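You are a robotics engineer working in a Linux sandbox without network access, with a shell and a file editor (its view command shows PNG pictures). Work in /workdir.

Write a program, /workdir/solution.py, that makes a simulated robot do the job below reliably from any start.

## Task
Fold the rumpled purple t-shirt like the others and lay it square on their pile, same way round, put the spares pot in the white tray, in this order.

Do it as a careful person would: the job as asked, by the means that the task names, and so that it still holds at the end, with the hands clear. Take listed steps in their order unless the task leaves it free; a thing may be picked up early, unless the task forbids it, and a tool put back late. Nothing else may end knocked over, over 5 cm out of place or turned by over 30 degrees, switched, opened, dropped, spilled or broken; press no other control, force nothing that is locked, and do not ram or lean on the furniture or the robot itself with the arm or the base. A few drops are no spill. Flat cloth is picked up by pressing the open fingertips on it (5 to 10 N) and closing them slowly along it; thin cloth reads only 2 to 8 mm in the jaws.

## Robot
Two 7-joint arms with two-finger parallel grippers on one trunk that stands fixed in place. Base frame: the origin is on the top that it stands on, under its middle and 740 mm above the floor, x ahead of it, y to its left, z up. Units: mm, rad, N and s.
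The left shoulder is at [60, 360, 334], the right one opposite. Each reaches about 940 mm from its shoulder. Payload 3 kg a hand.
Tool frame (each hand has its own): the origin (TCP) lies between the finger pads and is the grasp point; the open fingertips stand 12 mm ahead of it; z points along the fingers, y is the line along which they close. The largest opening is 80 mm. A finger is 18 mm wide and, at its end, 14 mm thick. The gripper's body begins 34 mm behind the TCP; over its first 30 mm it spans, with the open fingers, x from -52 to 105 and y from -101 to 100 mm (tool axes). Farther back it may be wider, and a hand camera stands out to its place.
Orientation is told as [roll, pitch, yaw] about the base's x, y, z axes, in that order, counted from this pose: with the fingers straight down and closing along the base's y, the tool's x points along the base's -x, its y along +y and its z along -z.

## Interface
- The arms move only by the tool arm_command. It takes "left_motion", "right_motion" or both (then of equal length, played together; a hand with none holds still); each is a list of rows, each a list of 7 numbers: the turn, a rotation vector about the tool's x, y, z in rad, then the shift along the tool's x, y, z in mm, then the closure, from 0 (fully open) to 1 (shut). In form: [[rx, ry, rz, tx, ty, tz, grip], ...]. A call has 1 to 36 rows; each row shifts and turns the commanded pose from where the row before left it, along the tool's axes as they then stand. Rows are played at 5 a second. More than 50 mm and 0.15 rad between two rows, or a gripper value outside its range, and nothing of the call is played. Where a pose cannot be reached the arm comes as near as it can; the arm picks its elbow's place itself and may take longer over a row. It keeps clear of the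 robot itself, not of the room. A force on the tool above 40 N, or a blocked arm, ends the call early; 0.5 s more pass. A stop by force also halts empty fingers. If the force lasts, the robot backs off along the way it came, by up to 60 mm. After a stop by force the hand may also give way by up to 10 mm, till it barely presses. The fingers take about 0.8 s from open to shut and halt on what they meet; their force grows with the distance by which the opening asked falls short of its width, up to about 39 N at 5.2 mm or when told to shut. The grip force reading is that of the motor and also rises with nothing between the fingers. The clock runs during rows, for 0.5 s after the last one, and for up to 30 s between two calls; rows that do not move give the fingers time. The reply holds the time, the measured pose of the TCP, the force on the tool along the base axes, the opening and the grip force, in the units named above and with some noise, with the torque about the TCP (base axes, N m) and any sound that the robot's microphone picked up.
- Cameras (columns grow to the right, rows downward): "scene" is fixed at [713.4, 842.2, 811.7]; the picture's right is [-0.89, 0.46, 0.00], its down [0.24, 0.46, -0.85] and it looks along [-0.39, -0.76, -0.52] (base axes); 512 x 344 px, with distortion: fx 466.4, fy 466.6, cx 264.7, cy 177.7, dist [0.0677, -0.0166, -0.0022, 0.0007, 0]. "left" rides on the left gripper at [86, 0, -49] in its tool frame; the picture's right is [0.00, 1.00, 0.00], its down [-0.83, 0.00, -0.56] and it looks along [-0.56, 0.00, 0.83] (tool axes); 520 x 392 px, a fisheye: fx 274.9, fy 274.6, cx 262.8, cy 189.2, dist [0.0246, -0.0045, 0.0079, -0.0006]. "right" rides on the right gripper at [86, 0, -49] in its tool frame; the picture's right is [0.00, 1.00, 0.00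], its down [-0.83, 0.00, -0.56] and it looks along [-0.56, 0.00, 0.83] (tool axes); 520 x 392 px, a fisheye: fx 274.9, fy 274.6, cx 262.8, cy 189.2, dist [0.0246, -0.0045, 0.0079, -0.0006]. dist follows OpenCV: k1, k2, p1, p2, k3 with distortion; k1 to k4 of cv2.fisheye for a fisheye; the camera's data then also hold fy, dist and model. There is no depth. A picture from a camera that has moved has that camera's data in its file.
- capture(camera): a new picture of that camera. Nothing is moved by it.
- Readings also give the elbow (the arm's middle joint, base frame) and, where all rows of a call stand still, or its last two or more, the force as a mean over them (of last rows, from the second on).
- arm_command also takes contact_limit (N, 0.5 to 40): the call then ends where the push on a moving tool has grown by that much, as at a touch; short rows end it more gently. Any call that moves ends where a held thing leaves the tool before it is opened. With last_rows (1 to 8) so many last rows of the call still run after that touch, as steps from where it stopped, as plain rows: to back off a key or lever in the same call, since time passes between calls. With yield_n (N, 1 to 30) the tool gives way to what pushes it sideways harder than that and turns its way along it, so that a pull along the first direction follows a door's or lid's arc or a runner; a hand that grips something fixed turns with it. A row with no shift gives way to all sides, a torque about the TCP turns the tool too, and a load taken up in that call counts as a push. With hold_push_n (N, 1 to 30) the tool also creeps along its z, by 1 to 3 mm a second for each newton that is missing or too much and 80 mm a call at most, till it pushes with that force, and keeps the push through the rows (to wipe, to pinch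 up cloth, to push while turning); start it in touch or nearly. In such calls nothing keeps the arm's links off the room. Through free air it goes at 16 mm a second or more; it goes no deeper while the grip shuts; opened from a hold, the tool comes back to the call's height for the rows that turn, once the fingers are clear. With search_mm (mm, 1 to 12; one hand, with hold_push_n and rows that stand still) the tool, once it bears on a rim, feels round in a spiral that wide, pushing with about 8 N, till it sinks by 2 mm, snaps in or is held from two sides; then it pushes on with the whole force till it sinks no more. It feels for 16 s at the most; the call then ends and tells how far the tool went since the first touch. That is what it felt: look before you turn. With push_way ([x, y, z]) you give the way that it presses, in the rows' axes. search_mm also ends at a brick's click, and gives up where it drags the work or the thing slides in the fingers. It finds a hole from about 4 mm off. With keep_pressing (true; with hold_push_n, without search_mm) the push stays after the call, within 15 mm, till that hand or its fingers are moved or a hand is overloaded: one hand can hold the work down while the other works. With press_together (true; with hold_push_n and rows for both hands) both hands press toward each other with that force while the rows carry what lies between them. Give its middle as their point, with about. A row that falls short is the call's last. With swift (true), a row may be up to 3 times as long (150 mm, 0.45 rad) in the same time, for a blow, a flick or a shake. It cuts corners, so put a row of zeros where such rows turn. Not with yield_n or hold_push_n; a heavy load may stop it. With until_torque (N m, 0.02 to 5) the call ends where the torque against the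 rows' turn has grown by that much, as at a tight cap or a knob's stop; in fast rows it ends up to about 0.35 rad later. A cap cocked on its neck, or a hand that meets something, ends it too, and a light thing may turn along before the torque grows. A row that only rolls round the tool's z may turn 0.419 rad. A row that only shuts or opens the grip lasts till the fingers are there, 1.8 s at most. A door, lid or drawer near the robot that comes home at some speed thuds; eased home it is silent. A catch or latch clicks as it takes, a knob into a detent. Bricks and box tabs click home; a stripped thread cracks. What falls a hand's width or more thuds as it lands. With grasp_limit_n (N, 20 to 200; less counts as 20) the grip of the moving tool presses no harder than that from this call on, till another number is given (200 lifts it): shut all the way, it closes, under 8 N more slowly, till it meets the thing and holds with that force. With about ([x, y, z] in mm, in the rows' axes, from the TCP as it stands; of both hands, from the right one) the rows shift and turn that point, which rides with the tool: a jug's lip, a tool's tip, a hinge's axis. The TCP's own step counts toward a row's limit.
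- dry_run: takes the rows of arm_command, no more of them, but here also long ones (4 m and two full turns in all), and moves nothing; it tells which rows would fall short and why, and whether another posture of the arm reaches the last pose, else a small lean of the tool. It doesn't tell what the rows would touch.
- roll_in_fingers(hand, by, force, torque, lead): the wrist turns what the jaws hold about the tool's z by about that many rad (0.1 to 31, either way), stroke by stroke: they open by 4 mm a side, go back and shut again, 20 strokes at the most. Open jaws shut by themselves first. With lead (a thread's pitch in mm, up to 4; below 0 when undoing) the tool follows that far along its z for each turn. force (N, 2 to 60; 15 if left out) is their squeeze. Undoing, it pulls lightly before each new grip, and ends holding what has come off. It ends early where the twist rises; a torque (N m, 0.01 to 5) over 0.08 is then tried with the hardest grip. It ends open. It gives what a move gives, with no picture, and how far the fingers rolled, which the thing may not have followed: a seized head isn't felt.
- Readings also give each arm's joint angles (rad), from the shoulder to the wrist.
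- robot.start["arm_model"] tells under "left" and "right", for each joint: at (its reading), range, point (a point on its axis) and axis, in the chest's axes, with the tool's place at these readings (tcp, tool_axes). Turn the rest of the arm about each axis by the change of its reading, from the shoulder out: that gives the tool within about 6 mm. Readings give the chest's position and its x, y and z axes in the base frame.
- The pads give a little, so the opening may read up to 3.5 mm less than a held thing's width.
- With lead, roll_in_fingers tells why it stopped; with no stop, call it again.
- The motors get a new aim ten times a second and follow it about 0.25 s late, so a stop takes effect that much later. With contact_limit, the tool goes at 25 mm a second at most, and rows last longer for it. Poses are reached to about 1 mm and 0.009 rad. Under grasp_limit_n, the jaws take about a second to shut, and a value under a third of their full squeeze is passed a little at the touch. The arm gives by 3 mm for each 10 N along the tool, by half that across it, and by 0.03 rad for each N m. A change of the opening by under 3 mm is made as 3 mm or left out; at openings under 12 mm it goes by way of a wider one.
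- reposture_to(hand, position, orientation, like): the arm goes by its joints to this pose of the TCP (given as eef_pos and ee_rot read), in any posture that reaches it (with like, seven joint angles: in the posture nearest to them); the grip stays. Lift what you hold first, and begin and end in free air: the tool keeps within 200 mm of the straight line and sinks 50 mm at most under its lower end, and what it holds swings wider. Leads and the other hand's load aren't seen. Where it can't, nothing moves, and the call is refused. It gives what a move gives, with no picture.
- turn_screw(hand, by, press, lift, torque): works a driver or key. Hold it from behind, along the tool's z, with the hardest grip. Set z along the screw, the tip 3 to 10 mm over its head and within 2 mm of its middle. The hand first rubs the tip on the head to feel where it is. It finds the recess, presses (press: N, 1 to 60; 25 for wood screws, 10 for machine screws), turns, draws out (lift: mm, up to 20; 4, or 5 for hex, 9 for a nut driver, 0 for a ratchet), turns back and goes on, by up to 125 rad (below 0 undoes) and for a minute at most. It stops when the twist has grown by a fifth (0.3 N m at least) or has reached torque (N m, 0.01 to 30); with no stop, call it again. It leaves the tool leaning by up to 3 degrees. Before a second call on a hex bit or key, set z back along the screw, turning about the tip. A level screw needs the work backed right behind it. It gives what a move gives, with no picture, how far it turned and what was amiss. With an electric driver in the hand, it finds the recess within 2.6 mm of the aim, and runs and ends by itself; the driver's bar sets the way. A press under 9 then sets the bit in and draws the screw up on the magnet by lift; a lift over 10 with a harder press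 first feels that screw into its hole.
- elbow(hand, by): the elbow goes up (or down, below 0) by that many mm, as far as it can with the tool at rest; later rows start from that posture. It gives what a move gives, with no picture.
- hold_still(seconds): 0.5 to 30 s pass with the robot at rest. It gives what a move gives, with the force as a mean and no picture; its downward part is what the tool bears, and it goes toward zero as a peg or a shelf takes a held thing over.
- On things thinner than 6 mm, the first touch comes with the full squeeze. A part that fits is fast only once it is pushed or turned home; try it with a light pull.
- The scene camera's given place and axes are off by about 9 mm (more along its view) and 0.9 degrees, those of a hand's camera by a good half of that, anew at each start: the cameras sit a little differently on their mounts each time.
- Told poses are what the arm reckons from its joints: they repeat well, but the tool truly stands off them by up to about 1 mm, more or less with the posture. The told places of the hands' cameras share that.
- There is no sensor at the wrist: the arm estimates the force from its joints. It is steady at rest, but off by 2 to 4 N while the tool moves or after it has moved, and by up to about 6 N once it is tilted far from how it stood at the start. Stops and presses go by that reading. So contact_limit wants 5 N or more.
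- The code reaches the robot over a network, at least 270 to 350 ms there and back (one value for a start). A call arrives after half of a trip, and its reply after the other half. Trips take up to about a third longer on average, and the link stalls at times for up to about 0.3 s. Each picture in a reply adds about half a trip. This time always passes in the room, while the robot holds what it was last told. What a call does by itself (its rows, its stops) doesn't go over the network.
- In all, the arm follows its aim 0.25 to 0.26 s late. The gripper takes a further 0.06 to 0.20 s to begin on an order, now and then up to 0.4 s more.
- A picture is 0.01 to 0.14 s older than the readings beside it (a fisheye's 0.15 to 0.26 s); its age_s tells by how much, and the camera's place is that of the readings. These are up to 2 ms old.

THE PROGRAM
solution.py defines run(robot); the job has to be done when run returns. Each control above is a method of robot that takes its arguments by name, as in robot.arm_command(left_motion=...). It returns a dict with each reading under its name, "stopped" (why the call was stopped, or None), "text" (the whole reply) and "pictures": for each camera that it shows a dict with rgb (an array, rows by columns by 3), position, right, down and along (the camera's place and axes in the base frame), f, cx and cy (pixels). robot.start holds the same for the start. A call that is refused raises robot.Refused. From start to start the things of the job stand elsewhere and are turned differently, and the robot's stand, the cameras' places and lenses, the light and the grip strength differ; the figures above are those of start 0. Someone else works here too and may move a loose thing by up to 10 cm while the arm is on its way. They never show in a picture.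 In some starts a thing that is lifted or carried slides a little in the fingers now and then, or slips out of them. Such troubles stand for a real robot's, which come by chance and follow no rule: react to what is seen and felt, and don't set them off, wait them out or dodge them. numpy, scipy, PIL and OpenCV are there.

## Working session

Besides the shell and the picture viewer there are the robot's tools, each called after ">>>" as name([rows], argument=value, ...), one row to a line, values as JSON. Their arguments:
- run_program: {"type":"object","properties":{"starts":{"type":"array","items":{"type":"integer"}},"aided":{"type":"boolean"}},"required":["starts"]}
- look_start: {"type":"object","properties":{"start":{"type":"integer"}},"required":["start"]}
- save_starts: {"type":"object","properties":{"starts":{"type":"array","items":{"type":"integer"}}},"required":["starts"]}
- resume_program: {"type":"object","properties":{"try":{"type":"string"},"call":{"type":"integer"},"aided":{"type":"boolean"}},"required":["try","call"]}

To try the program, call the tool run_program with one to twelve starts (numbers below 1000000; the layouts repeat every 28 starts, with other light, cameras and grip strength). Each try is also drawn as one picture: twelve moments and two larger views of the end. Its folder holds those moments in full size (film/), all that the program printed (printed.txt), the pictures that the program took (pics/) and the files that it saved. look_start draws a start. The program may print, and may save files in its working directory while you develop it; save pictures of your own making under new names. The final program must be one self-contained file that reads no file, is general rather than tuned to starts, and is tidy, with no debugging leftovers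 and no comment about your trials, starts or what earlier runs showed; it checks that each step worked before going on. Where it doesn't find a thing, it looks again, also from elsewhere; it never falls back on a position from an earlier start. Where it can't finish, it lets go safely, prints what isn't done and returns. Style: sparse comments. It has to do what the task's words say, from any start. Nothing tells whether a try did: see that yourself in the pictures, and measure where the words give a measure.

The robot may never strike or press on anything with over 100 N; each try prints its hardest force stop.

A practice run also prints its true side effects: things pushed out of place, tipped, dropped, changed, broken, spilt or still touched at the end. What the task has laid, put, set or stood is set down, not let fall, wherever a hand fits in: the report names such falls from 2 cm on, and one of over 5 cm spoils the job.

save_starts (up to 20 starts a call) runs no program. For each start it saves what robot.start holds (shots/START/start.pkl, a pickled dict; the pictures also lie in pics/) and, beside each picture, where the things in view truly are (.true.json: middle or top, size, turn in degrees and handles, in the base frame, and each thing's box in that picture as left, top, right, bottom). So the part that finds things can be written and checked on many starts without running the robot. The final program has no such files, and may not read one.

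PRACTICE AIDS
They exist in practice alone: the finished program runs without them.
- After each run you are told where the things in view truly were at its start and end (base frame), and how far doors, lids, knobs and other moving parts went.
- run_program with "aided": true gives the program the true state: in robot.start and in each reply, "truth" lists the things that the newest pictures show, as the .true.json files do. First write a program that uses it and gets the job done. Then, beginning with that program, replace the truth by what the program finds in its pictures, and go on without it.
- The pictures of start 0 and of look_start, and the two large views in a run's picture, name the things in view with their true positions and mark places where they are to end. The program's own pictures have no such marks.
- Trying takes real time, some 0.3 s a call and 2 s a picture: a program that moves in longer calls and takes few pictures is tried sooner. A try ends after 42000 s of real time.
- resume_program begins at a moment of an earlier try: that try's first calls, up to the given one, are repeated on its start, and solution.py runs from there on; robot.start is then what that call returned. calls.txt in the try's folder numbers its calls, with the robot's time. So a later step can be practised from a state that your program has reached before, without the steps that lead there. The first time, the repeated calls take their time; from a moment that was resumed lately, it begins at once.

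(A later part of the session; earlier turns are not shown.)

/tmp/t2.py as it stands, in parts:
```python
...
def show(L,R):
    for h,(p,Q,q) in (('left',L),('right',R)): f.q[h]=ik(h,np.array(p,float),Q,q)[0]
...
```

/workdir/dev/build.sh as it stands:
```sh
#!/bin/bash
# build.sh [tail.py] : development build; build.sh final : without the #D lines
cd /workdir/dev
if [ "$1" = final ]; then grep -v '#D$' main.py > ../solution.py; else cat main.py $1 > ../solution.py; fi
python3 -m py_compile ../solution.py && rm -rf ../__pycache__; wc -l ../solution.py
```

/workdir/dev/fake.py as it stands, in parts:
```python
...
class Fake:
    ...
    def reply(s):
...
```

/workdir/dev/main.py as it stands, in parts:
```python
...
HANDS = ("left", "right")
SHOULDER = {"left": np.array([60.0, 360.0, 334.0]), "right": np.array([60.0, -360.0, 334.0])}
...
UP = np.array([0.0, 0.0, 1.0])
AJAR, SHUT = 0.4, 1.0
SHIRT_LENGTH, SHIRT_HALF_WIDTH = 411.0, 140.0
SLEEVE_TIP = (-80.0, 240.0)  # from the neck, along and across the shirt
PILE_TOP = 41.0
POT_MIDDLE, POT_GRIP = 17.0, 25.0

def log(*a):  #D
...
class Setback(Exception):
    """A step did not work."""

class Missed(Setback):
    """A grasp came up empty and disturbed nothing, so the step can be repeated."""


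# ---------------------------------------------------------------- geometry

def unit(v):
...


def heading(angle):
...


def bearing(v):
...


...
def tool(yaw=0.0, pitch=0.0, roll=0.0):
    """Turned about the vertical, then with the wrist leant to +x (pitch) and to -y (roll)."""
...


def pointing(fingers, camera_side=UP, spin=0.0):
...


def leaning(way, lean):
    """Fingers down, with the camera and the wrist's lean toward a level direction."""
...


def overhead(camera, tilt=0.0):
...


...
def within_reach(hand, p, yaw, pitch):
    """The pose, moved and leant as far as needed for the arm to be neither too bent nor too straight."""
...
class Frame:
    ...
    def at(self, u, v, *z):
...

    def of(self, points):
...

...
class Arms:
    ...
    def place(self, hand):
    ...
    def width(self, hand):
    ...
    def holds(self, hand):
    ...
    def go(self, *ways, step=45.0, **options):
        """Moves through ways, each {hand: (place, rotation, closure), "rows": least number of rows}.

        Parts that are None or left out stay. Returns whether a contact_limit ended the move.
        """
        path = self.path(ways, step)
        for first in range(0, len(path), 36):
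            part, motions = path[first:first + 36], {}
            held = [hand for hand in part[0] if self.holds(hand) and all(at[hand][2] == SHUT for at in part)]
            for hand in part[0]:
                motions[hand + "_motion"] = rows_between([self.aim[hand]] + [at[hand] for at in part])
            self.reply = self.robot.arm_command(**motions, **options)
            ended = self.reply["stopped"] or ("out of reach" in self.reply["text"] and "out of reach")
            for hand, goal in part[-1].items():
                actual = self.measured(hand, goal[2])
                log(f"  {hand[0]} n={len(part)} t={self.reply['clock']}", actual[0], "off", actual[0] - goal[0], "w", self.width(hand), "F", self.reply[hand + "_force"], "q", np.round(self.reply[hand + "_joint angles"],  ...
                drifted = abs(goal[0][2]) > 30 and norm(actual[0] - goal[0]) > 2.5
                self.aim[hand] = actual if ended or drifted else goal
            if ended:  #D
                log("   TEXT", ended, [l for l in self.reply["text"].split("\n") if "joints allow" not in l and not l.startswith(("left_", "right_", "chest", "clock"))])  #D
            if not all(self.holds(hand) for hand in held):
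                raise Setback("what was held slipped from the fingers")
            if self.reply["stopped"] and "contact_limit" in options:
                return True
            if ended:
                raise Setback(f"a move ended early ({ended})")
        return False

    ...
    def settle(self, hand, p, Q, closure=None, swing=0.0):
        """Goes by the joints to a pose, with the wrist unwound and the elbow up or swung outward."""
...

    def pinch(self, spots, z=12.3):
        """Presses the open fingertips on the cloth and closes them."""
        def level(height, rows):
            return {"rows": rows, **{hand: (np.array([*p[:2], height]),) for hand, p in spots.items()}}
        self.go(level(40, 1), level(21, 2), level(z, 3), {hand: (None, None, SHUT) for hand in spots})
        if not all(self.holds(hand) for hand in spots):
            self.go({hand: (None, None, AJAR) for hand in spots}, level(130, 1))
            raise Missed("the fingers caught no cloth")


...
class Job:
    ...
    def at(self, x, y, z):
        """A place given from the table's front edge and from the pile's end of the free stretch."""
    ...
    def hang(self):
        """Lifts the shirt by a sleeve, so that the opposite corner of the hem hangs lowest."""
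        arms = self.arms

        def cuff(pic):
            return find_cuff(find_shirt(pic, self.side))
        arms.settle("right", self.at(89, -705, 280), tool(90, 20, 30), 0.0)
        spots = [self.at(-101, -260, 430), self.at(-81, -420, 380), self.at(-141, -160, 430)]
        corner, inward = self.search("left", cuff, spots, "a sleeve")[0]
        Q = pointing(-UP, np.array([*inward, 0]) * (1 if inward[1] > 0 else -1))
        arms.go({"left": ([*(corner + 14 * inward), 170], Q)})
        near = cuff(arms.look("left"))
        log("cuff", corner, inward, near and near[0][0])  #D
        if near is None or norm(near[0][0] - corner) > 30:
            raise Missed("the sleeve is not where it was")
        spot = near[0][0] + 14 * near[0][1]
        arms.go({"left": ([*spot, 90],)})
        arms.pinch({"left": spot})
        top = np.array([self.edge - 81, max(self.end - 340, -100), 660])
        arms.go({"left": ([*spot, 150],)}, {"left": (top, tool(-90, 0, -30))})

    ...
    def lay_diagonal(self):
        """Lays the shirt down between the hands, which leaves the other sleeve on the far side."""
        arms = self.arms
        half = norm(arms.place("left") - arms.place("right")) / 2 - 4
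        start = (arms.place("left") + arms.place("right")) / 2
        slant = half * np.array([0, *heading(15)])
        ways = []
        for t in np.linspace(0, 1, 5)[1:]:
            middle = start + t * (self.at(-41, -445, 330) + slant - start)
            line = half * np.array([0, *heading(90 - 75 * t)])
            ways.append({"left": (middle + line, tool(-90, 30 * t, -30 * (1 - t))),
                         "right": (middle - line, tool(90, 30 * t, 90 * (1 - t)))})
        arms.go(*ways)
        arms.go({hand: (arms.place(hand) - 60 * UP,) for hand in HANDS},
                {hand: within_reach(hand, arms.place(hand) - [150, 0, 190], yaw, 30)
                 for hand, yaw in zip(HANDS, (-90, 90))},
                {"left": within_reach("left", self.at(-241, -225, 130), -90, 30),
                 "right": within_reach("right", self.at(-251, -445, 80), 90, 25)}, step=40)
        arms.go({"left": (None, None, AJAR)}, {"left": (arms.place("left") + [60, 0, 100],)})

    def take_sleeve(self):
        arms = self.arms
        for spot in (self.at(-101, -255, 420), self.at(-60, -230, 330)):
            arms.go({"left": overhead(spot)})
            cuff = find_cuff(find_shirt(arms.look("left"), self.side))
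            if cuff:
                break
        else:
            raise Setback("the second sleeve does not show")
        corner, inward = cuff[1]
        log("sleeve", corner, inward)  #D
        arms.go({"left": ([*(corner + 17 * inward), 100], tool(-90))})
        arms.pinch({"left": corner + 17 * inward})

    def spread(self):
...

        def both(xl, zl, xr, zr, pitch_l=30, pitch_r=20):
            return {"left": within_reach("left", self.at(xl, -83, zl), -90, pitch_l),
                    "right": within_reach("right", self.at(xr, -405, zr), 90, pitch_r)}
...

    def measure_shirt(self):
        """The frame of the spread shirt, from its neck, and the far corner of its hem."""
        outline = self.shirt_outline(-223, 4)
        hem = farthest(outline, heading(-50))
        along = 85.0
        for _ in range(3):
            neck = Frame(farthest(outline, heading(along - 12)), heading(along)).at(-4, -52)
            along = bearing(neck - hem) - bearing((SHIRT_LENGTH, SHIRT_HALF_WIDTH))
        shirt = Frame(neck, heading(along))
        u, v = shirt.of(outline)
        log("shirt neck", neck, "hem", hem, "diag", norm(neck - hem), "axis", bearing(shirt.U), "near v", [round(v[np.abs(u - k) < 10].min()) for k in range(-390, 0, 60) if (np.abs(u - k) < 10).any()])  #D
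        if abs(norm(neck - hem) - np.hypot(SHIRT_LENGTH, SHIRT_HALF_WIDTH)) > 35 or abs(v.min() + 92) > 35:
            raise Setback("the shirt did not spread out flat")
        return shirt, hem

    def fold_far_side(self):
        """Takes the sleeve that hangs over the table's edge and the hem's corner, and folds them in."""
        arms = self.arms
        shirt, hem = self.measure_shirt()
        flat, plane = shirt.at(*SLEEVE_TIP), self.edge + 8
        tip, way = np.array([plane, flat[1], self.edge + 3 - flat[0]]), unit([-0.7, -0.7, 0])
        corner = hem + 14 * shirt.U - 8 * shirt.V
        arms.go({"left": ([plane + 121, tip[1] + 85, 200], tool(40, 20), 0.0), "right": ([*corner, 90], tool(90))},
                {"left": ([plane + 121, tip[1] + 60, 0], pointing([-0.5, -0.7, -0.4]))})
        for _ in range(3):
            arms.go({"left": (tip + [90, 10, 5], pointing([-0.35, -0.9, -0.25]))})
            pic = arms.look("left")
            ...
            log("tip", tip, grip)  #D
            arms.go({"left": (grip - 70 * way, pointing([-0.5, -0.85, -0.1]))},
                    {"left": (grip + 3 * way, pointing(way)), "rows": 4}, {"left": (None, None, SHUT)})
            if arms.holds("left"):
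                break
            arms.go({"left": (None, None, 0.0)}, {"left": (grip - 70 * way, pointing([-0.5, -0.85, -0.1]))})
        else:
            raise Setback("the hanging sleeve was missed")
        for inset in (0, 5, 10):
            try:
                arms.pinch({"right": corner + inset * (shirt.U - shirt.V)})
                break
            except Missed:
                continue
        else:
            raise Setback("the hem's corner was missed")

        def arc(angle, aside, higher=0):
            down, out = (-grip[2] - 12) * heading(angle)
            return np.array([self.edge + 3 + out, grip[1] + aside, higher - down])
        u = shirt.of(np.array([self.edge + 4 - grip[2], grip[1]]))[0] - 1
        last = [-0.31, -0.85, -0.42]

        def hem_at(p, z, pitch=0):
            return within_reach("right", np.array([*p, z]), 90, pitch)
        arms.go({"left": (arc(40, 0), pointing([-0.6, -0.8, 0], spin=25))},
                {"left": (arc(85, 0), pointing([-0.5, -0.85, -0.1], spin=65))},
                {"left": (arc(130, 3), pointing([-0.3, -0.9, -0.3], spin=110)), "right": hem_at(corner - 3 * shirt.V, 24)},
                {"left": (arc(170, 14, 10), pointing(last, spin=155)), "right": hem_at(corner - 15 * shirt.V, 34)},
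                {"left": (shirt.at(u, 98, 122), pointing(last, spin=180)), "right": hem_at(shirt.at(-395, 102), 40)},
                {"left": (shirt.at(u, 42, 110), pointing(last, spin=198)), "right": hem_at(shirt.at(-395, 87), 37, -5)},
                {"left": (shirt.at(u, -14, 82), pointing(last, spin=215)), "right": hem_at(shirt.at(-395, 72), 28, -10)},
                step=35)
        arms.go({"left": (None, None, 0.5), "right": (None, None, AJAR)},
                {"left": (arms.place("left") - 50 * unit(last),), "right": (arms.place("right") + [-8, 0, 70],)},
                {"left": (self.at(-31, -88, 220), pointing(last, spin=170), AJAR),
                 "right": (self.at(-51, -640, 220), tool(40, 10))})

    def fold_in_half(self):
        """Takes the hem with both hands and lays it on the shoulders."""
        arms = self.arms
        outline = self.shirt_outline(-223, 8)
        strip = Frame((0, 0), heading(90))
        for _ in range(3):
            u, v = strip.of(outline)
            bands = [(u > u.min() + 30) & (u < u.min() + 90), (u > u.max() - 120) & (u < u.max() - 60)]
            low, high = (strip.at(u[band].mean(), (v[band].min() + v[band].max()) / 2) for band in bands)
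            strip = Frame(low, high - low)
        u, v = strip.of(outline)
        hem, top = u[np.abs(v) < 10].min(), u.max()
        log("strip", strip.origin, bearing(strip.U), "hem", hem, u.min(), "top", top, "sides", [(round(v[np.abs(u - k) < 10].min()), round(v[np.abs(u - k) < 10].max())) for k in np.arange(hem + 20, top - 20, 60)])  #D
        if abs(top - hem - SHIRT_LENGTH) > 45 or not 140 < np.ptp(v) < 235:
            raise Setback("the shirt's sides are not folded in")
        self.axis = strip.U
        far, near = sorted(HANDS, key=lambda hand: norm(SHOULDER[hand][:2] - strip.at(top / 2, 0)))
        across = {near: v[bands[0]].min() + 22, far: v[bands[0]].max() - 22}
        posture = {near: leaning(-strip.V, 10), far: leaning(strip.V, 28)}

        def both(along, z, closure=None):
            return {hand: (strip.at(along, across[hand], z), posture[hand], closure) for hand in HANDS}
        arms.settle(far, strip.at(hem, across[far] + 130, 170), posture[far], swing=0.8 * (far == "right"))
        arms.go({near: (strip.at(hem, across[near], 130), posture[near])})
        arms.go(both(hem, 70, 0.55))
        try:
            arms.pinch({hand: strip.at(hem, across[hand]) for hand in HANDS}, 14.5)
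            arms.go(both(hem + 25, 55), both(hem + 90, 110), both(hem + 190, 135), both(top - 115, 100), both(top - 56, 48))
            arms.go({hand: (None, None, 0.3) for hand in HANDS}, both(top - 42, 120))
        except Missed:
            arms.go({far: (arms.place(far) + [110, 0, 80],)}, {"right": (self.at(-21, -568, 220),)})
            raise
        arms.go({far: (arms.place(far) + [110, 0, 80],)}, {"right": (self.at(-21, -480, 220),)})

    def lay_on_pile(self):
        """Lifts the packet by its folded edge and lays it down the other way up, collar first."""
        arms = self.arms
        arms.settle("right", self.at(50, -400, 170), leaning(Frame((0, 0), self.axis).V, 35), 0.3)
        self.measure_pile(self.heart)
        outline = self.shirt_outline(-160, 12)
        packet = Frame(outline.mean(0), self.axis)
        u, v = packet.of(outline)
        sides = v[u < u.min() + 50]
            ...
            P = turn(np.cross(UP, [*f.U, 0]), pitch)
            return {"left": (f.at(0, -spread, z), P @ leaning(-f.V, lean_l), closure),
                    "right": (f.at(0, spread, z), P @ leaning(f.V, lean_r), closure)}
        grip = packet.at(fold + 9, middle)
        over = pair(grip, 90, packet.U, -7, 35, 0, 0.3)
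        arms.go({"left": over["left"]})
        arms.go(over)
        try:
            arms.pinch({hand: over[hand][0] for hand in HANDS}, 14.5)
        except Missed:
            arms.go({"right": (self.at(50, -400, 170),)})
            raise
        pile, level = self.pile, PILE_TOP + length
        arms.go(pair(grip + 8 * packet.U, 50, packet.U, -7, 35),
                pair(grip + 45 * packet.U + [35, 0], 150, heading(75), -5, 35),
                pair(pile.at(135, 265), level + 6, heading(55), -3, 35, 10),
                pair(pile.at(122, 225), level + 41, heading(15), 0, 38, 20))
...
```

View /tmp/a.png

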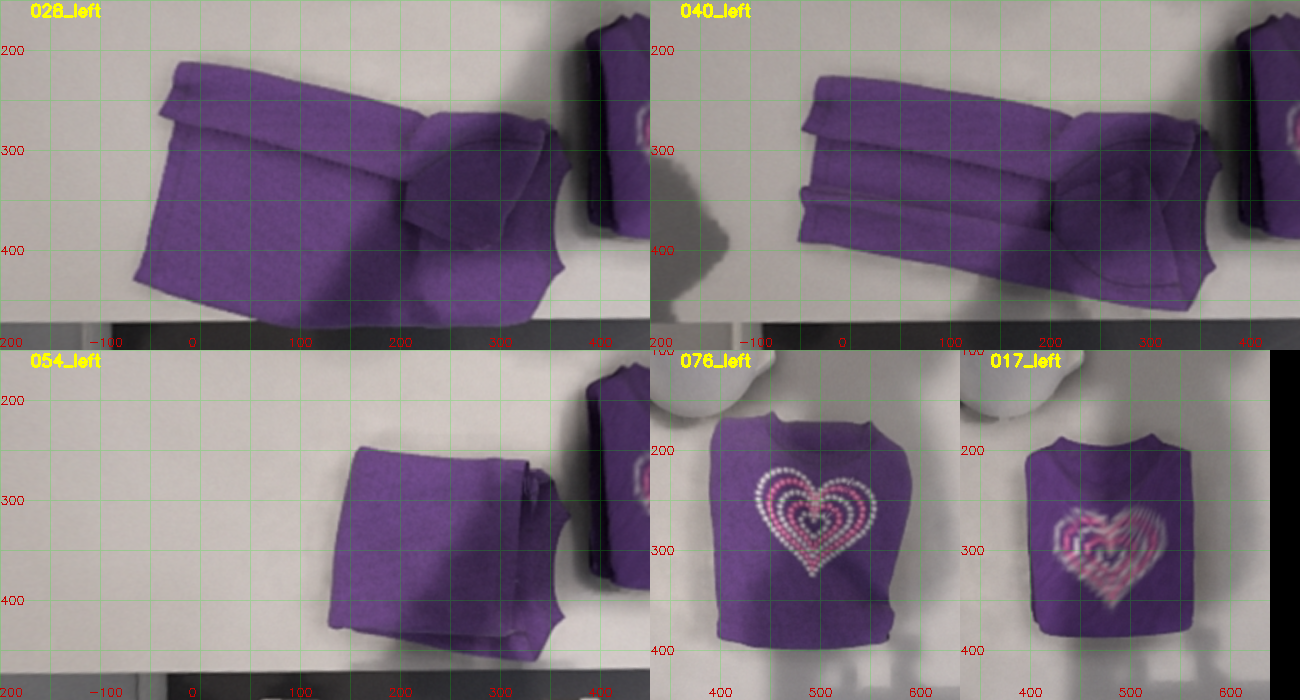

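```bash
cd /workdir/dev; cp main.py main_025.py; python3 - <<'E'
s=open('main.py').read()
def rep(a,b,new):
    global s
    i=s.index(a); j=s.index(b,i); s=s[:i]+new+s[j:]
s=s.replace("PILE_TOP = 41.0\n","FOLDED_LENGTH, FOLDED_WIDTH, PILE_TOP = 227.0, 187.0, 41.0\n")
s=s.replace('''            if ended:
                raise Setback(f"a move ended early ({ended})")''','''            if self.reply["stopped"] or any(norm(self.place(hand) - goal[0]) > 25 for hand, goal in part[-1].items()):
                raise Blocked(f"a move ended early ({ended})")''')
s=s.replace('''class Missed(Setback):''','''class Blocked(Setback):
    """A move fell short."""


class Missed(Setback):''')
rep('    def pinch(self, spots','# ------------------------------------------------------',
'''    def pinch(self, spots, inward, z=12.3):
        """Presses the open fingertips on the cloth and closes them; an empty hand tries again farther in."""
        ajar = {hand: self.aim[hand][2] for hand in spots}
        empty = list(spots)
        for deeper in (0, 7, 14):
            def level(height, rows):
                return {"rows": rows, **{hand: ([*(spots[hand] + deeper * inward), height],) for hand in empty}}
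            try:
                self.go(level(42, 1), level(21, 2), level(z, 3),
                        {"rows": 3, **{hand: (None, None, SHUT) for hand in empty}})
            except Blocked:
                pass
            empty = [hand for hand in spots if self.width(hand) < 2 or not self.holds(hand)]
            if not empty:
                return
            log("   EMPTY", empty)  #D
            self.go({hand: (self.place(hand) + 10 * UP, None, ajar[hand]) for hand in empty}, level(50, 2))
        self.go({hand: (None, None, ajar[hand]) for hand in spots},
                {hand: ([*spot, 130],) for hand, spot in spots.items()})
        raise Missed("the fingers caught no cloth")

    def release(self, away):
        """Opens the fingers and slips them off the cloth, each hand along its level direction."""
        def step(along, up, closure):
            return {hand: (self.place(hand) + [*(along * way), up], None, closure) for hand, way in away.items()}
        self.go(step(0, 0, 0.85), step(14, 3, 0.6), step(24, 20, 0.6), step(28, 85, AJAR))


''')
s=s.replace('''        arms.pinch({"left": spot})''','''        arms.pinch({"left": spot}, near[0][1])''')
s=s.replace('''        arms.pinch({"left": corner + 17 * inward})''','''        arms.pinch({"left": corner + 17 * inward}, inward)''')
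s=s.replace('''{"left": within_reach("left", self.at(-241, -225, 130), -90, 30),''','''{"left": within_reach("left", self.at(-241, -220, 130), -90, 30),''')
rep('        def both(xl, zl','    def measure_shirt',
'''        def both(xl, zl, xr, zr, pitch_l=30, pitch_r=20, yl=-83):
            return {"left": within_reach("left", self.at(xl, yl, zl), -90, pitch_l),
                    "right": within_reach("right", self.at(xr, -405, zr), 90, pitch_r)}
        arms.go({"left": ([*arms.place("left")[:2], 120],)},
                both(-21, 560, -21, 453), both(80, 530, 90, 423), both(89, 227, 104, 120))
        arms.go(both(-229, 227, -201, 120), both(-233, 135, -246, 34, 30, 20), step=35)
        arms.go(both(-181, 125, -240, 32, 25, 25, -90), both(-126, 80, -234, 28, 25, 25, -101),
                both(-90, 27, -230, 23, 15, 25, -108), step=25)
        arms.release({hand: heading(-10) for hand in HANDS})
        arms.go({"left": overhead(self.at(-111, -223, 430)), "right": (self.at(-21, -620, 250), tool(90, 10))})

''')
s=s.replace('''        """The frame of the spread shirt, from its neck, and the far corner of its hem."""''','''        """The frame of the spread shirt, from its neck, the far corner of its hem, and the far fold's place."""''')
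s=s.replace('''        return shirt, hem

''','''        return shirt, hem, np.clip(v[np.abs(u + 70) < 15].min() + FOLDED_WIDTH, 86, 104)

''')
s=s.replace("shirt, hem = self.measure_shirt()","shirt, hem, fold = self.measure_shirt()")
rep('        for inset in (0, 5, 10):','        def arc(','''        try:
            arms.pinch({"right": corner}, unit(shirt.U - shirt.V))
        except Missed:
            raise Setback("the hem's corner was missed") from None

''')
s=s.replace('''        u = shirt.of(np.array([self.edge + 4 - grip[2], grip[1]]))[0] - 1
        last = [-0.31, -0.85, -0.42]
''','''        u, v = shirt.of(np.array([self.edge + 4 - grip[2], grip[1]]))
        v, last = 2 * fold + 28 - v, [-0.31, -0.85, -0.42]
        log("far fold", float(fold), "release", float(u), float(v))  #D
''')
s=s.replace("shirt.at(u, 42, 110)","shirt.at(u, 49 + v / 2, 110)").replace("shirt.at(u, -14, 82)","shirt.at(u, v, 82)")
s=s.replace("hem_at(shirt.at(-395, 72), 28, -10)","hem_at(shirt.at(-395, 76), 26, -15)").replace("hem_at(shirt.at(-395, 87), 37, -5)","hem_at(shirt.at(-395, 89), 36, -8)")
rep('        arms.go({"left": (None, None, 0.5), "right": (None, None, AJAR)},','    def fold_in_half','''        arms.go({"left": (None, None, 0.5)}, {"left": (arms.place("left") - 50 * unit(last),)})
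        arms.release({"right": -shirt.V})
        arms.go({"left": (self.at(-31, -88, 220), pointing(last, spin=170), AJAR),
                 "right": (self.at(-51, -640, 220), tool(40, 10))})

''')
rep('        hem, top = u[np.abs(v) < 10].min(), u.max()','    def lay_on_pile','''        hem, top = u[np.abs(v) < 10].min(), u.max()
        log("strip", strip.origin, bearing(strip.U), "hem", hem, u.min(), "top", top, "sides", [(round(v[np.abs(u - k) < 10].min()), round(v[np.abs(u - k) < 10].max())) for k in np.arange(hem + 20, top - 20, 60)])  #D
        if abs(top - hem - SHIRT_LENGTH) > 45 or not 140 < np.ptp(v) < 235:
            raise Setback("the shirt's sides are not folded in")
        self.axis = strip.U
        far, near = sorted(HANDS, key=lambda hand: norm(SHOULDER[hand][:2] - strip.at(top / 2, 0)))
        across = {near: v[bands[0]].min() + 24, far: v[bands[0]].max() - 26}
        start = {hand: np.median(u[(np.abs(v - across[hand]) < 9) & (u < hem + 50)]) + 14 for hand in HANDS}
        posture = {near: leaning(-strip.V, 5), far: leaning(strip.V, 28)}
        log("hem grips", across, start)  #D

        def both(share, z, closure=None):
            goal = 2 * (top - FOLDED_LENGTH) - 30
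            return {hand: (strip.at(u + share * (goal - 2 * u), across[hand], z), posture[hand], closure)
                    for hand, u in start.items()}
        arms.settle(far, strip.at(hem, across[far] + 130, 170), posture[far], swing=0.8 * (far == "right"))
        arms.go({near: (strip.at(start[near], across[near], 130), posture[near])})
        arms.go(both(0, 70, 0.45))
        try:
            arms.pinch({hand: strip.at(start[hand], across[hand]) for hand in HANDS}, strip.U, 14.5)
            arms.go(both(0.05, 52), both(0.23, 105), both(0.52, 128), both(0.83, 95), both(1, 46))
            arms.go({hand: (None, None, 0.3) for hand in HANDS}, both(1.05, 120))
        finally:
            if not any(arms.holds(hand) for hand in HANDS):
                arms.go({far: (arms.place(far) + [110, 0, 80],)},
                        {hand: (self.at(arms.place(hand)[0] - self.edge + 110 * (hand == far), y, 220),)
                         for hand, y in zip(HANDS, (-90, -520))})

''')
s=s.replace('''arms.pinch({hand: over[hand][0] for hand in HANDS}, 14.5)''','''arms.pinch({hand: over[hand][0][:2] for hand in HANDS}, packet.U, 14.5)''')
open('main.py','w').write(s)
E
./build.sh; cat fk2.py | cut -c1-200
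```

```text
941 ../solution.py
"""Runs solution.py on the kinematic stand-in, feeding it saved pictures."""
import sys,os,types,warnings,inspect,glob; warnings.simplefilter('ignore')
from fake import *
from vz import load
os.chdir('/tmp')
def reposture_to(s,hand,position,orientation,like):
    p,Q=np.array(position),orient(*orientation); rg=np.array(kin.M[hand]['range'])
    q,e,er=ik(hand,p,Q,np.clip(like,rg[:,0]+.05,rg[:,1]-.05),200); q0=s.q[hand]; s.n+=1; w=1e9
    for t in np.linspace(0,1,12):
        s.q[hand]=q0+(q-q0)*t; w=min(w,min(v for k,v in s.margins().items() if k.startswith('arms')))
    s.cmd[hand]=p,Q; s.t+=3
    print(s.n,'settle',hand[0],p.round().astype(int).tolist(),'q',q.round(1),'err %.0f'%e if e>2 else '','way arms=%.0f'%w if w<45 else '',' '.join('%s=%.0f'%(k,v) for k,v in s.margins().items() if v<
    return s.reply()
Fake.reposture_to=reposture_to
def pic(f,dy=0):
    p=load('/workdir/runs/'+f)
    for k in ('position','right','down','along','dist'): p[k]=np.array(p[k],float)
    p['position'][1]+=dy; return p
def main(n,tail=None):
    M=types.ModuleType('m'); exec(open('/workdir/solution.py').read(),M.__dict__)
    f=Fake(n); dy=-300*f.B; V={h:sorted(glob.glob(f'/workdir/runs/021_start{n}/pics/*_{h}.png'))[1:] for h in ('left','right')}
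    M.log=lambda *a: print('      ',*[np.round(x,1) if isinstance(x,(np.ndarray,float)) else x for x in a]) if not str(a[0]).startswith(('  l ','  r ','   c','   t','   p')) else None
    M.calibrate=lambda pics: np.zeros(6)
    M.lowest_ray=lambda p: None
    M.crossing=lambda l: (job.arms.place('left')+[17,-29,-508],1)
    def look(s,hand):
        st=[x.function for x in inspect.stack()]; sh=(job.end-388 if job.end else 0)
        if 'check_pile' in st: return pic(sorted(glob.glob('/workdir/runs/020_start3/pics/*_left.png'))[-1][14:],dy)
        if 'measure_pile' in st: return pic(sorted(glob.glob('/workdir/runs/020_start3/pics/*_left.png'))[-1][14:],dy)
        if 'survey' in st: return pic(V[hand][0][14:])
        if 'hang' in st: return pic(V['right' if f.B else 'left'][0][14:])
        if 'take_sleeve' in st: return pic('013_start3/pics/015_left',sh+43)
        if 'measure_shirt' in st: return pic('013_start3/pics/026_left',sh)
        if 'fold_far_side' in st: return pic('014_start3/pics/030_left',sh+22)
        if 'fold_in_half' in st: return pic(STRIP,sh)
        if 'lay_on_pile' in st: return pic(PACKET,sh)
        return pic(V[hand][0][14:])
    M.Arms.look=look
    fs=M.find_shirt; M.find_shirt=lambda p,y,z=4: fs(p,min(y,job.end),z)
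    job=M.Job(f); print('start',n)
    (tail or (lambda j:(j.survey(),j.fold_shirt(),j.check_pile())))(job)
L=sorted(glob.glob('/workdir/runs/018_start3/pics/*_left.png'))
STRIP=[x for x in L if abs(load(x)['position'][1]-165)<5 and load(x)['position'][2]>400][-1][14:]
PACKET=[x for x in L if abs(load(x)['position'][1]-230)<5 and load(x)['position'][2]>390][-1][14:]
if __name__=='__main__':
    for n in map(int,sys.argv[1:]): main(n)
```

```bash
cd /workdir/dev; sed -i 's/empty = \[hand for hand in spots if self.width(hand) < 2 or not self.holds(hand)\]/empty = [hand for hand in spots if not 2 < self.width(hand) < 16]/' main.py; ./build.sh; python3 fk2.py 0 14 2>&1 | grep -v "^       \(shirt\|strip\|packet\|survey\|look\|skew\)" | awk '/STEP|start|Error|=-|arms|reach|Trace|File/' | cut -c1-170
```

```text
941 ../solution.py
start 0
       STEP hang
       STEP take_hem
       STEP lay_diagonal
       STEP take_sleeve
       STEP spread
       STEP fold_far_side
       STEP fold_in_half
40 t=117 l [367, -43, 14] r [245, -32, 15] l:table:cam=-1 r:j7=5
41 t=120 l [418, 267, 46] r [299, 295, 46] arms:W-W=42
42 t=121 l [420, 282, 120] r [302, 311, 120] arms:W2-W=34
       STEP lay_on_pile
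start 14
       STEP hang
       STEP take_hem
       STEP lay_diagonal
       STEP take_sleeve
       STEP spread
       STEP fold_far_side
34 t=105 r [342, -338, 111] r:reach=-11 r:j4=6
       STEP fold_in_half
40 t=120 l [245, -332, 14] r [367, -343, 14] r:table:cam=-1
       STEP lay_on_pile
```

```bash
cd /workdir/dev; sed -i 's/posture = {near: leaning(-strip.V, 5), far: leaning(strip.V, 28)}/posture = {near: leaning(-strip.V, 9), far: leaning(strip.V, 25)}/; s/step(24, 20, 0.6), step(28, 85, AJAR))/step(22, 20, 0.6), step(22, 60, AJAR))/' main.py; ./build.sh; cat > show.sh <<'E'
#!/bin/bash
# show.sh run : the key lines of each log
for d in /workdir/runs/$1_start*; do echo "== ${d##*_}  $(grep -c . $d/log.txt) $(cat $d/printed.txt | tr '\n' ' ')"; grep -E "^(shirt|far fold|strip|hem grips|packet|final|RESULT|MISSED|SETBACK|placed|   EMPTY|   TEXT|<run_path>|[A-Za-z]*Error)" $d/log.txt | sed -e 's/np.float64//g' -e 's/\(\.[0-9]\)[0-9]*/\1/g' | cut -c1-${W:-190}; done
E
chmod +x show.sh
```

```text
941 ../solution.py
```

>>> run_program(starts=[3,14,16,21,25,4], aided=true)

```text
start 3: the program ran to its end; ended at 167 s after 60 calls; force stops 0; side effects: none; picture: runs/026_start3/film.png
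truly, at the start (base frame, mm): purple t-shirt middle [279.0, 13.0, 22.0], its own corners (two of the hem, then the upper outer ends) [[334.0, 13.0, 3.0], [273.0, 9.0, 2.0], [275.0, 83.0, 1.0], [270.0, -110.0, 2.0]], the middle of its top edge [222.0, 0.0, 2.0], 22% lying open; spares pot middle [64.0, -194.0, 17.0], turned -101.0 degrees; order tray top [256.0, -355.0, 4.0], turned 148.0 degrees; white tray middle [256.0, -355.0, 11.0], turned 148.0 degrees
truly, at the end (base frame, mm): purple t-shirt middle [337.0, 233.0, 14.0], its own corners (two of the hem, then the upper outer ends) [[434.0, 277.0, 35.0], [339.0, 340.0, 26.0], [405.0, 260.0, 5.0], [314.0, 284.0, 9.0]], the middle of its top edge [356.0, 347.0, 2.0], 28% lying open; spares pot middle [64.0, -194.0, 17.0], turned -101.0 degrees; order tray top [256.0, -355.0, 4.0], turned 148.0 degrees; folded purple t-shirt middle [275.0, 485.0, 31.0], turned 91.0 degrees; folded purple t-shirt middle [265.0, 481.0, 10.0], turned 89.0 degrees

start 14: the program ran to its end; ended at 71 s after 31 calls; force stops 0; side effects: order tee is still touched; picture: runs/026_start14/film.png
truly, at the start (base frame, mm): purple t-shirt middle [300.0, -230.0, 22.0], its own corners (two of the hem, then the upper outer ends) [[355.0, -222.0, 3.0], [295.0, -234.0, 2.0], [286.0, -161.0, 1.0], [310.0, -352.0, 2.0]], the middle of its top edge [246.0, -251.0, 2.0], 22% lying open; spares pot middle [153.0, -620.0, 17.0], turned 41.0 degrees; order tray top [336.0, -552.0, 4.0], turned 117.0 degrees; white tray middle [336.0, -552.0, 11.0], turned 117.0 degrees
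truly, at the end (base frame, mm): purple t-shirt middle [263.0, -153.0, 16.0], its own corners (two of the hem, then the upper outer ends) [[203.0, -192.0, 2.0], [241.0, -397.0, 74.0], [420.0, -156.0, 5.0], [225.0, -175.0, 29.0]], the middle of its top edge [243.0, 29.0, 2.0], 39% lying open; spares pot middle [153.0, -620.0, 17.0], turned 41.0 degrees; order tray top [336.0, -552.0, 4.0], turned 117.0 degrees; white tray middle [336.0, -552.0, 11.0], turned 117.0 degrees; folded purple t-shirt middle [275.0, 185.0, 31.0], turned 91.0 degrees; folded purple t-shirt middle [265.0, 181.0, 10.0], turned 89.0 degrees

start 16: the program ran to its end; ended at 169 s after 60 calls; force stops 1, the hardest at 55 N; side effects: none; picture: runs/026_start16/film.png
truly, at the start (base frame, mm): purple t-shirt middle [277.0, 143.0, 22.0], its own corners (two of the hem, then the upper outer ends) [[330.0, 159.0, 3.0], [272.0, 138.0, 2.0], [253.0, 209.0, 1.0], [304.0, 23.0, 2.0]], the middle of its top edge [226.0, 115.0, 2.0], 22% lying open; spares pot middle [86.0, -82.0, 17.0], turned -57.0 degrees; order tray top [394.0, -273.0, 4.0], turned 95.0 degrees; white tray middle [394.0, -273.0, 11.0], turned 95.0 degrees
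truly, at the end (base frame, mm): purple t-shirt middle [340.0, 230.0, 13.0], its own corners (two of the hem, then the upper outer ends) [[404.0, 313.0, 14.0], [325.0, 331.0, 23.0], [393.0, 267.0, 4.0], [299.0, 263.0, 12.0]], the middle of its top edge [351.0, 344.0, 2.0], 27% lying open; spares pot middle [86.0, -82.0, 17.0], turned -57.0 degrees; order tray top [394.0, -273.0, 4.0], turned 95.0 degrees; white tray middle [394.0, -273.0, 11.0], turned 95.0 degrees; folded purple t-shirt middle [275.0, 485.0, 31.0], turned 91.0 degrees; folded purple t-shirt middle [265.0, 481.0, 10.0], turned 89.0 degrees

start 21: the program ran to its end; ended at 106 s after 40 calls; force stops 0; side effects: none; picture: runs/026_start21/film.png
truly, at the start (base frame, mm): purple t-shirt middle [277.0, 157.0, 22.0], its own corners (two of the hem, then the upper outer ends) [[322.0, 189.0, 3.0], [274.0, 150.0, 2.0], [233.0, 211.0, 1.0], [343.0, 53.0, 2.0]], the middle of its top edge [239.0, 113.0, 2.0], 22% lying open; spares pot middle [104.0, -213.0, 17.0], turned 63.0 degrees; order tray top [321.0, -135.0, 4.0], turned 125.0 degrees; white tray middle [321.0, -135.0, 11.0], turned 125.0 degrees
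truly, at the end (base frame, mm): purple t-shirt middle [354.0, 196.0, 0.0], its own corners (two of the hem, then the upper outer ends) [[447.0, -39.0, 9.0], [269.0, -19.0, 5.0], [400.0, 287.0, 11.0], [478.0, 273.0, -109.0]], the middle of its top edge [353.0, 389.0, 15.0], 65% lying open; spares pot middle [104.0, -213.0, 17.0], turned 63.0 degrees; order tray top [321.0, -135.0, 4.0], turned 125.0 degrees; white tray middle [321.0, -135.0, 11.0], turned 125.0 degrees; folded purple t-shirt middle [275.0, 485.0, 31.0], turned 91.0 degrees; folded purple t-shirt middle [265.0, 481.0, 10.0], turned 89.0 degrees

start 25: the program ran to its end; ended at 73 s after 35 calls; force stops 0; side effects: order tee is still touched; picture: runs/026_start25/film.png
truly, at the start (base frame, mm): purple t-shirt middle [225.0, 71.0, 22.0], its own corners (two of the hem, then the upper outer ends) [[275.0, 96.0, 3.0], [221.0, 65.0, 2.0], [190.0, 132.0, 1.0], [272.0, -42.0, 2.0]], the middle of its top edge [180.0, 35.0, 2.0], 22% lying open; spares pot middle [48.0, -115.0, 17.0], turned -36.0 degrees; order tray top [289.0, -287.0, 4.0], turned 112.0 degrees; white tray middle [289.0, -287.0, 11.0], turned 112.0 degrees
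truly, at the end (base frame, mm): purple t-shirt middle [269.0, 152.0, 19.0], its own corners (two of the hem, then the upper outer ends) [[360.0, 378.0, 5.0], [433.0, 107.0, 3.0], [221.0, -72.0, 87.0], [193.0, 142.0, 3.0]], the middle of its top edge [200.0, 147.0, 2.0], 49% lying open; spares pot middle [48.0, -115.0, 17.0], turned -36.0 degrees; white tray middle [289.0, -287.0, 11.0], turned 112.0 degrees; folded purple t-shirt middle [275.0, 485.0, 31.0], turned 91.0 degrees; folded purple t-shirt middle [265.0, 481.0, 10.0], turned 89.0 degrees

start 4: the program ran to its end; ended at 72 s after 32 calls; force stops 0; side effects: order tee is still touched; picture: runs/026_start4/film.png
truly, at the start (base frame, mm): purple t-shirt middle [252.0, -136.0, 22.0], its own corners (two of the hem, then the upper outer ends) [[303.0, -112.0, 3.0], [248.0, -142.0, 2.0], [219.0, -74.0, 1.0], [297.0, -250.0, 2.0]], the middle of its top edge [207.0, -171.0, 2.0], 22% lying open; spares pot middle [251.0, -412.0, 17.0], turned -67.0 degrees; order tray top [132.0, -645.0, 4.0], turned 135.0 degrees; white tray middle [132.0, -645.0, 11.0], turned 135.0 degrees
truly, at the end (base frame, mm): purple t-shirt middle [269.0, -150.0, 16.0], its own corners (two of the hem, then the upper outer ends) [[215.0, -192.0, 2.0], [231.0, -386.0, 73.0], [434.0, -149.0, 7.0], [177.0, -170.0, 2.0]], the middle of its top edge [256.0, 34.0, 6.0], 43% lying open; spares pot middle [251.0, -412.0, 17.0], turned -67.0 degrees; order tray top [132.0, -645.0, 4.0], turned 135.0 degrees; white tray middle [132.0, -645.0, 11.0], turned 135.0 degrees; folded purple t-shirt middle [275.0, 185.0, 31.0], turned 91.0 degrees; folded purple t-shirt middle [265.0, 181.0, 10.0],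 turned 89.0 degrees
```

```bash
cd /workdir; W=210 dev/show.sh 026
```

```text
== start14  65 
   TEXT out of reach ['left hand out of reach, approached as far as the arm can: row 15 (row 15: the arm would meet the other arm; short by 7.0 mm and 0.0 rad)']
   TEXT out of reach ['left hand out of reach, approached as far as the arm can: row 4 (row 4: the arm would meet the other arm; short by 35.0 mm and 0.0 rad)']
<run_path>.Blocked: a move ended early (out of reach)
== start16  122 
shirt neck [358.2, 356.6] hem [414.0, -92.0] diag 452.1 axis 78.2 near v [-79, -86, -85, -83, -81, -90, -89]
far fold 96.5 release -111.7 -15.6
strip [299.0, -10.5] 80.3 hem -50.9 -60.1 top 371.8 sides [(-86, 80), (-94, 96), (-94, 96), (-92, 95), (-87, 92), (-93, 95), (-93, 93)]
hem grips {'right': (-69.7), 'left': (67.6)} {'left': (-28.8), 'right': (-41.9)}
   TEXT out of reach ['left hand out of reach, approached as far as the arm can: row 3 (row 3: the arm would meet the other arm; short by 20.0 mm and 0.0 rad)']
   TEXT stopped in row 15 (right hand): the force on the tool passed its limit at 55 N (the readings are from after the stop); the commanded pose is now the measured one ['the right forearm leant on something, 
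<run_path>.Blocked: a move ended early (stopped in row 15 (right hand): the force on the tool passed its limit at 55 N (the readings are from after the stop); the commanded pose is now the measured one)
== start21  82 
   TEXT stopped in row 11 (right hand): the arm was blocked (forearm on something outside); the commanded pose is now the measured one ['the right forearm leant on something, up to 41 N', 'stops so far: 1', 'st
<run_path>.Blocked: a move ended early (stopped in row 11 (right hand): the arm was blocked (forearm on something outside); the commanded pose is now the measured one)
== start25  67 
<run_path>.Setback: the second sleeve does not show
== start3  122 
shirt neck [347.1, 361.7] hem [409.0, -72.0] diag 438.1 axis 79.3 near v [-71, -76, -77, -72, -70, -80, -83]
far fold 104.0 release -106.2 -8.8
strip [292.2, -5.1] 79.0 hem -44.2 -59.7 top 372.8 sides [(-81, 85), (-85, 86), (-86, 93), (-84, 95), (-84, 92), (-94, 95), (-97, 94)]
hem grips {'right': (-61.2), 'left': (59.2)} {'left': (-32.4), 'right': (-43.2)}
   TEXT out of reach ['left hand out of reach, approached as far as the arm can: row 3 (row 3: the arm would meet the other arm; short by 20.0 mm and 0.0 rad)']
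   TEXT out of reach ['left hand out of reach, approached as far as the arm can: row 2 (row 2: the arm would meet the other arm; short by 20.0 mm and 0.0 rad)']
<run_path>.Blocked: a move ended early (out of reach)
== start4  66 
   TEXT out of reach ['left hand out of reach, approached as far as the arm can: row 2 (row 2: the arm would meet the other arm; short by 4.0 mm and 0.0 rad)']
<run_path>.Blocked: a move ended early (out of reach)
```

```bash
cd /workdir; f(){ sed -n "/$2/,/Traceback\|^  File/p" runs/026_start$1/log.txt | grep -v '^  File\|^    [a-z{~^ ]' | sed -e 's/ off \[[^]]*\]//' | cut -c1-${3:-175}; }; echo 21; f 21 "STEP spread" 330; echo 16;  f 16 "hem grips" 260; echo 3; f 3 "hem grips" | tail -12; echo 25; f 25 "STEP hang" | head -22
```

```text
21
STEP spread
  l n=24 t=95.0 [563.0, 304.1, 226.9] w 3.3 F [-1.9, 0.2, -0.5] q [0.9, 0.5, -0.9, 1.9, 0.3, 1.5, -1.7]
  r n=24 t=95.0 [577.4, -18.0, 119.5] w 2.6 F [-0.9, 0.8, -0.1] q [-0.1, 0.8, 0.8, 1.6, -0.4, 1.2, -0.8]
  l n=13 t=98.5 [241.8, 303.6, 133.9] w 3.3 F [-2.2, 2.9, 1.8] q [0.9, -0.5, -0.9, 3.0, -0.3, 1.1, -1.1]
  r n=13 t=98.5 [226.4, -18.3, 35.0] w 2.6 F [-0.6, 0.8, 0.4] q [0.0, 0.5, 0.8, 2.6, -0.3, 0.4, -0.5]
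  l n=9 t=101.1 [385.3, 278.7, 26.7] w 3.3 F [-1.1, 1.5, 0.2] q [1.1, 0.4, -0.7, 2.7, 0.7, 0.5, -1.9]
  r n=9 t=101.1 [242.3, -18.0, 24.1] w 2.6 F [-1.1, 1.8, 0.4] q [-0.0, 0.6, 0.8, 2.6, -0.2, 0.5, -0.5]
  l n=4 t=103.1 [406.5, 274.4, 87.1] w 48.1 F [-1.3, -0.1, 0.1] q [1.3, 0.2, -1.0, 2.7, 0.4, 0.7, -1.6]
  r n=4 t=103.1 [264.5, -22.3, 84.2] w 48.5 F [-0.2, -0.2, 0.2] q [-0.2, 0.4, 1.1, 2.6, -0.1, 0.7, -0.6]
  l n=13 t=106.0 [407.1, 197.5, 262.6] w 48.1 F [-2.2, 1.1, 0.9] q [1.4, -0.2, -1.0, 2.4, -0.0, 1.4, -0.0]
  r n=13 t=106.0 [393.9, -166.0, 198.8] w 48.5 F [-1.0, 0.3, 0.7] q [-1.5, 0.4, 1.9, 2.6, -0.3, 1.0, -0.8]
   TEXT stopped in row 11 (right hand): the arm was blocked (forearm on something outside); the commanded pose is now the measured one ['the right forearm leant on something, up to 41 N', 'stops so far: 1', 'stopped in row 11 (right hand): the arm was blocked (forearm on something outside); the commanded pose is now the measured
Traceback (most recent call last):
16
hem grips {'right': np.float64(-69.75722011893757), 'left': np.float64(67.65474265368539)} {'left': np.float64(-28.805326391501687), 'right': np.float64(-41.922961325966035)}
  l settle t=142.0 [485.4, -93.1, 169.9] q [0.7, 0.6, 0.1, 1.6, 0.2, 1.3, -2.6] None
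  r n=8 t=144.4 [222.1, -40.5, 130.6] w 48.4 F [0.5, -0.5, 1.8] q [0.0, -0.3, 1.3, 2.9, 0.4, 0.4, 1.1]
  l n=4 t=146.6 [360.8, -49.8, 70.3] w 43.4 F [1.6, -0.1, -0.7] q [0.8, 0.5, 0.1, 2.1, 0.3, 0.9, -2.7]
  r n=4 t=146.6 [222.6, -40.2, 71.3] w 45.3 F [0.7, -0.2, 2.3] q [-0.9, -0.2, 2.2, 2.9, 0.3, 0.1, 1.2]
  l n=9 t=159.6 [362.2, -50.6, 18.4] w 6.8 F [0.3, 1.3, 10.2] q [0.7, 0.6, 0.1, 2.1, 0.3, 0.8, -2.7]
  r n=9 t=159.6 [222.6, -39.9, 17.6] w 3.7 F [3.0, 1.1, 7.4] q [-1.4, -0.4, 2.8, 2.8, 0.5, -0.0, 1.0]
  l n=11 t=162.6 [413.3, 263.3, 45.3] w 4.7 F [1.1, -0.4, 0.3] q [0.4, 0.3, -0.2, 2.5, 0.1, 0.8, -3.2]
  r n=11 t=162.6 [280.4, 298.0, 46.6] w 3.7 F [0.7, -1.0, 2.3] q [-1.4, -1.0, 2.5, 1.6, 0.5, 0.8, 1.2]
  l n=3 t=165.4 [415.0, 274.6, 100.2] w 55.8 F [0.8, -1.1, -1.3] q [0.7, 0.2, -0.4, 2.5, 0.1, 0.9, -3.2]
  r n=3 t=165.4 [283.6, 314.8, 120.1] w 56.1 F [-0.1, 0.4, 1.6] q [-1.5, -0.8, 2.7, 1.5, 0.2, 0.9, 1.3]
   TEXT out of reach ['left hand out of reach, approached as far as the arm can: row 3 (row 3: the arm would meet the other arm; short by 20.0 mm and 0.0 rad)']
  l n=15 t=169.1 [526.2, 278.6, 212.2] w 55.8 F [0.5, -0.6, -0.7] q [0.6, 0.2, -0.5, 2.1, 0.1, 1.3, -3.2]
  r n=15 t=169.1 [282.3, -67.8, 202.1] w 56.1 F [0.2, -0.5, 1.7] q [-1.3, 0.6, 2.2, 2.8, -0.9, 0.8, 1.7]
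   TEXT stopped in row 15 (right hand): the force on the tool passed its limit at 55 N (the readings are from after the stop); the commanded pose is now the measured one ['the right forearm leant on something, up to 137 N', 'hardest press of base, trunk or arm
l last):
3
  r n=4 t=151.3 [223.9, -35.1, 71.3] w 45.2 F [-1.0, -1.5, -0.5] q [-0.9, -0.2, 2.2, 2.8, 0.2, 0.2, 1.3]
  l n=9 t=155.3 [346.2, -48.6, 20.0] w 2.7 F [0.9, 1.9, 14.5] q [0.8, 0.6, 0.1, 2.1, 0.3, 0.8, -2.7]
  r n=9 t=155.3 [223.9, -34.4, 17.5] w 3.8 F [2.1, -1.2, 5.8] q [-1.4, -0.4, 2.7, 2.8, 0.4, -0.0, 1.1]
  l n=11 t=158.5 [405.9, 272.5, 45.5] w 2.7 F [-0.4, -0.5, 0.1] q [0.5, 0.3, -0.2, 2.5, 0.1, 0.7, -3.2]
  r n=11 t=158.5 [290.3, 305.6, 47.3] w 3.8 F [-0.8, -1.4, -1.8] q [-1.4, -1.0, 2.5, 1.5, 0.5, 0.8, 1.2]
  l n=3 t=165.2 [408.3, 284.3, 99.9] w 55.5 F [0.5, -0.9, -1.4] q [0.6, 0.1, -0.4, 2.6, 0.1, 0.9, -3.2]
  r n=3 t=165.2 [293.7, 323.3, 121.5] w 56.2 F [0.7, -0.3, -1.2] q [-1.5, -0.9, 2.6, 1.5, 0.3, 0.9, 1.3]
   TEXT out of reach ['left hand out of reach, approached as far as the arm can: row 3 (row 3: the arm would meet the other arm; short by 20.0 mm and 0.0 rad)']
  l n=15 t=166.4 [447.2, 284.7, 128.3] w 55.5 F [0.3, -0.1, -0.9] q [0.6, 0.2, -0.4, 2.4, 0.1, 1.0, -3.2]
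  r n=15 t=166.4 [293.5, 323.2, 121.5] w 56.2 F [0.6, -0.3, -1.0] q [-1.5, -0.9, 2.6, 1.5, 0.3, 0.9, 1.3]
   TEXT out of reach ['left hand out of reach, approached as far as the arm can: row 2 (row 2: the arm would meet the other arm; short by 20.0 mm and 0.0 rad)']
Traceback (most recent call last):
25
STEP hang
  r settle t=28.6 [558.5, -333.1, 279.3] q [-0.4, 0.2, 0.3, 2.0, 0.4, 1.4, -1.9] None
  r n=1 t=30.0 [558.7, -333.1, 280.3] w 79.9 F [1.3, 2.5, 0.7] q [-0.4, 0.2, 0.3, 2.0, 0.4, 1.4, -1.9]
  l settle t=32.9 [413.1, 111.7, 341.0] q [0.5, -0.0, -0.0, 2.1, 0.3, 1.6, 0.4] None
   look left [([[275.0, 96.0, 3.0], [221.0, 65.0, 2.0], [190.0, 132.0, 1.0], [272.0, -42.0, 2.0]], [180.0, 35.0, 2.0])]
   cuff 1.12
  l n=11 t=36.7 [276.6, -36.0, 169.5] w 48.0 F [-0.5, 0.4, -1.9] q [0.8, -0.0, 0.3, 2.6, -0.0, 0.6, -0.2]
   look left [([[275.0, 96.0, 3.0], [221.0, 65.0, 2.0], [190.0, 132.0, 1.0], [272.0, -42.0, 2.0]], [180.0, 35.0, 2.0])]
   cuff 0.58
cuff [280.86, -49.16] [-0.28, 0.96] [282.2, -49.91]
  l n=2 t=38.7 [278.0, -36.4, 90.5] w 48.0 F [-2.0, 0.4, 1.2] q [0.8, 0.2, 0.2, 2.6, -0.1, 0.4, -0.1]
  l n=10 t=43.1 [277.8, -36.1, 12.8] w 3.1 F [0.4, 1.4, 5.3] q [0.9, 0.5, 0.1, 2.5, -0.3, 0.2, -0.0]
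  l n=16 t=47.3 [388.3, 31.7, 659.8] w 3.1 F [1.5, -1.9, -2.9] q [0.8, -0.4, -0.1, 1.8, 0.4, 1.4, -0.9]
STEP take_hem
  r n=7 t=49.6 [536.4, -70.5, 189.3] w 79.9 F [2.6, 3.2, -0.2] q [-0.2, 0.7, 0.6, 1.7, 0.5, 1.5, -2.3]
   look right [([[377.0, 40.0, 299.0], [414.0, 25.0, 148.0], [352.0, 61.0, 178.0], [388.0, 27.0, 649.0]], [354.0, -31.0, 411.0])]
  r n=8 t=52.6 [389.2, -98.3, 204.2] w 79.9 F [-0.6, 1.6, 0.3] q [-0.4, -0.1, 0.7, 2.8, 1.7, 1.2, -2.6]
   look right [([[376.0, 43.0, 299.0], [415.0, 29.0, 147.0], [353.0, 67.0, 179.0], [388.0, 27.0, 649.0]], [351.0, -28.0, 410.0])]
lowest [362.84, 59.61, 160.67] 9.34
  r n=7 t=56.8 [362.4, 59.6, 176.7] w 2.4 F [-1.1, 2.6, -1.0] q [-0.2, 0.5, 0.8, 2.5, 2.1, 1.1, -3.1]
STEP lay_diagonal
  l n=16 t=60.9 [428.9, 386.8, 453.8] w 3.1 F [-1.9, -2.8, -3.0] q [0.7, -0.3, -0.6, 2.0, -0.1, 1.9, -1.5]
```

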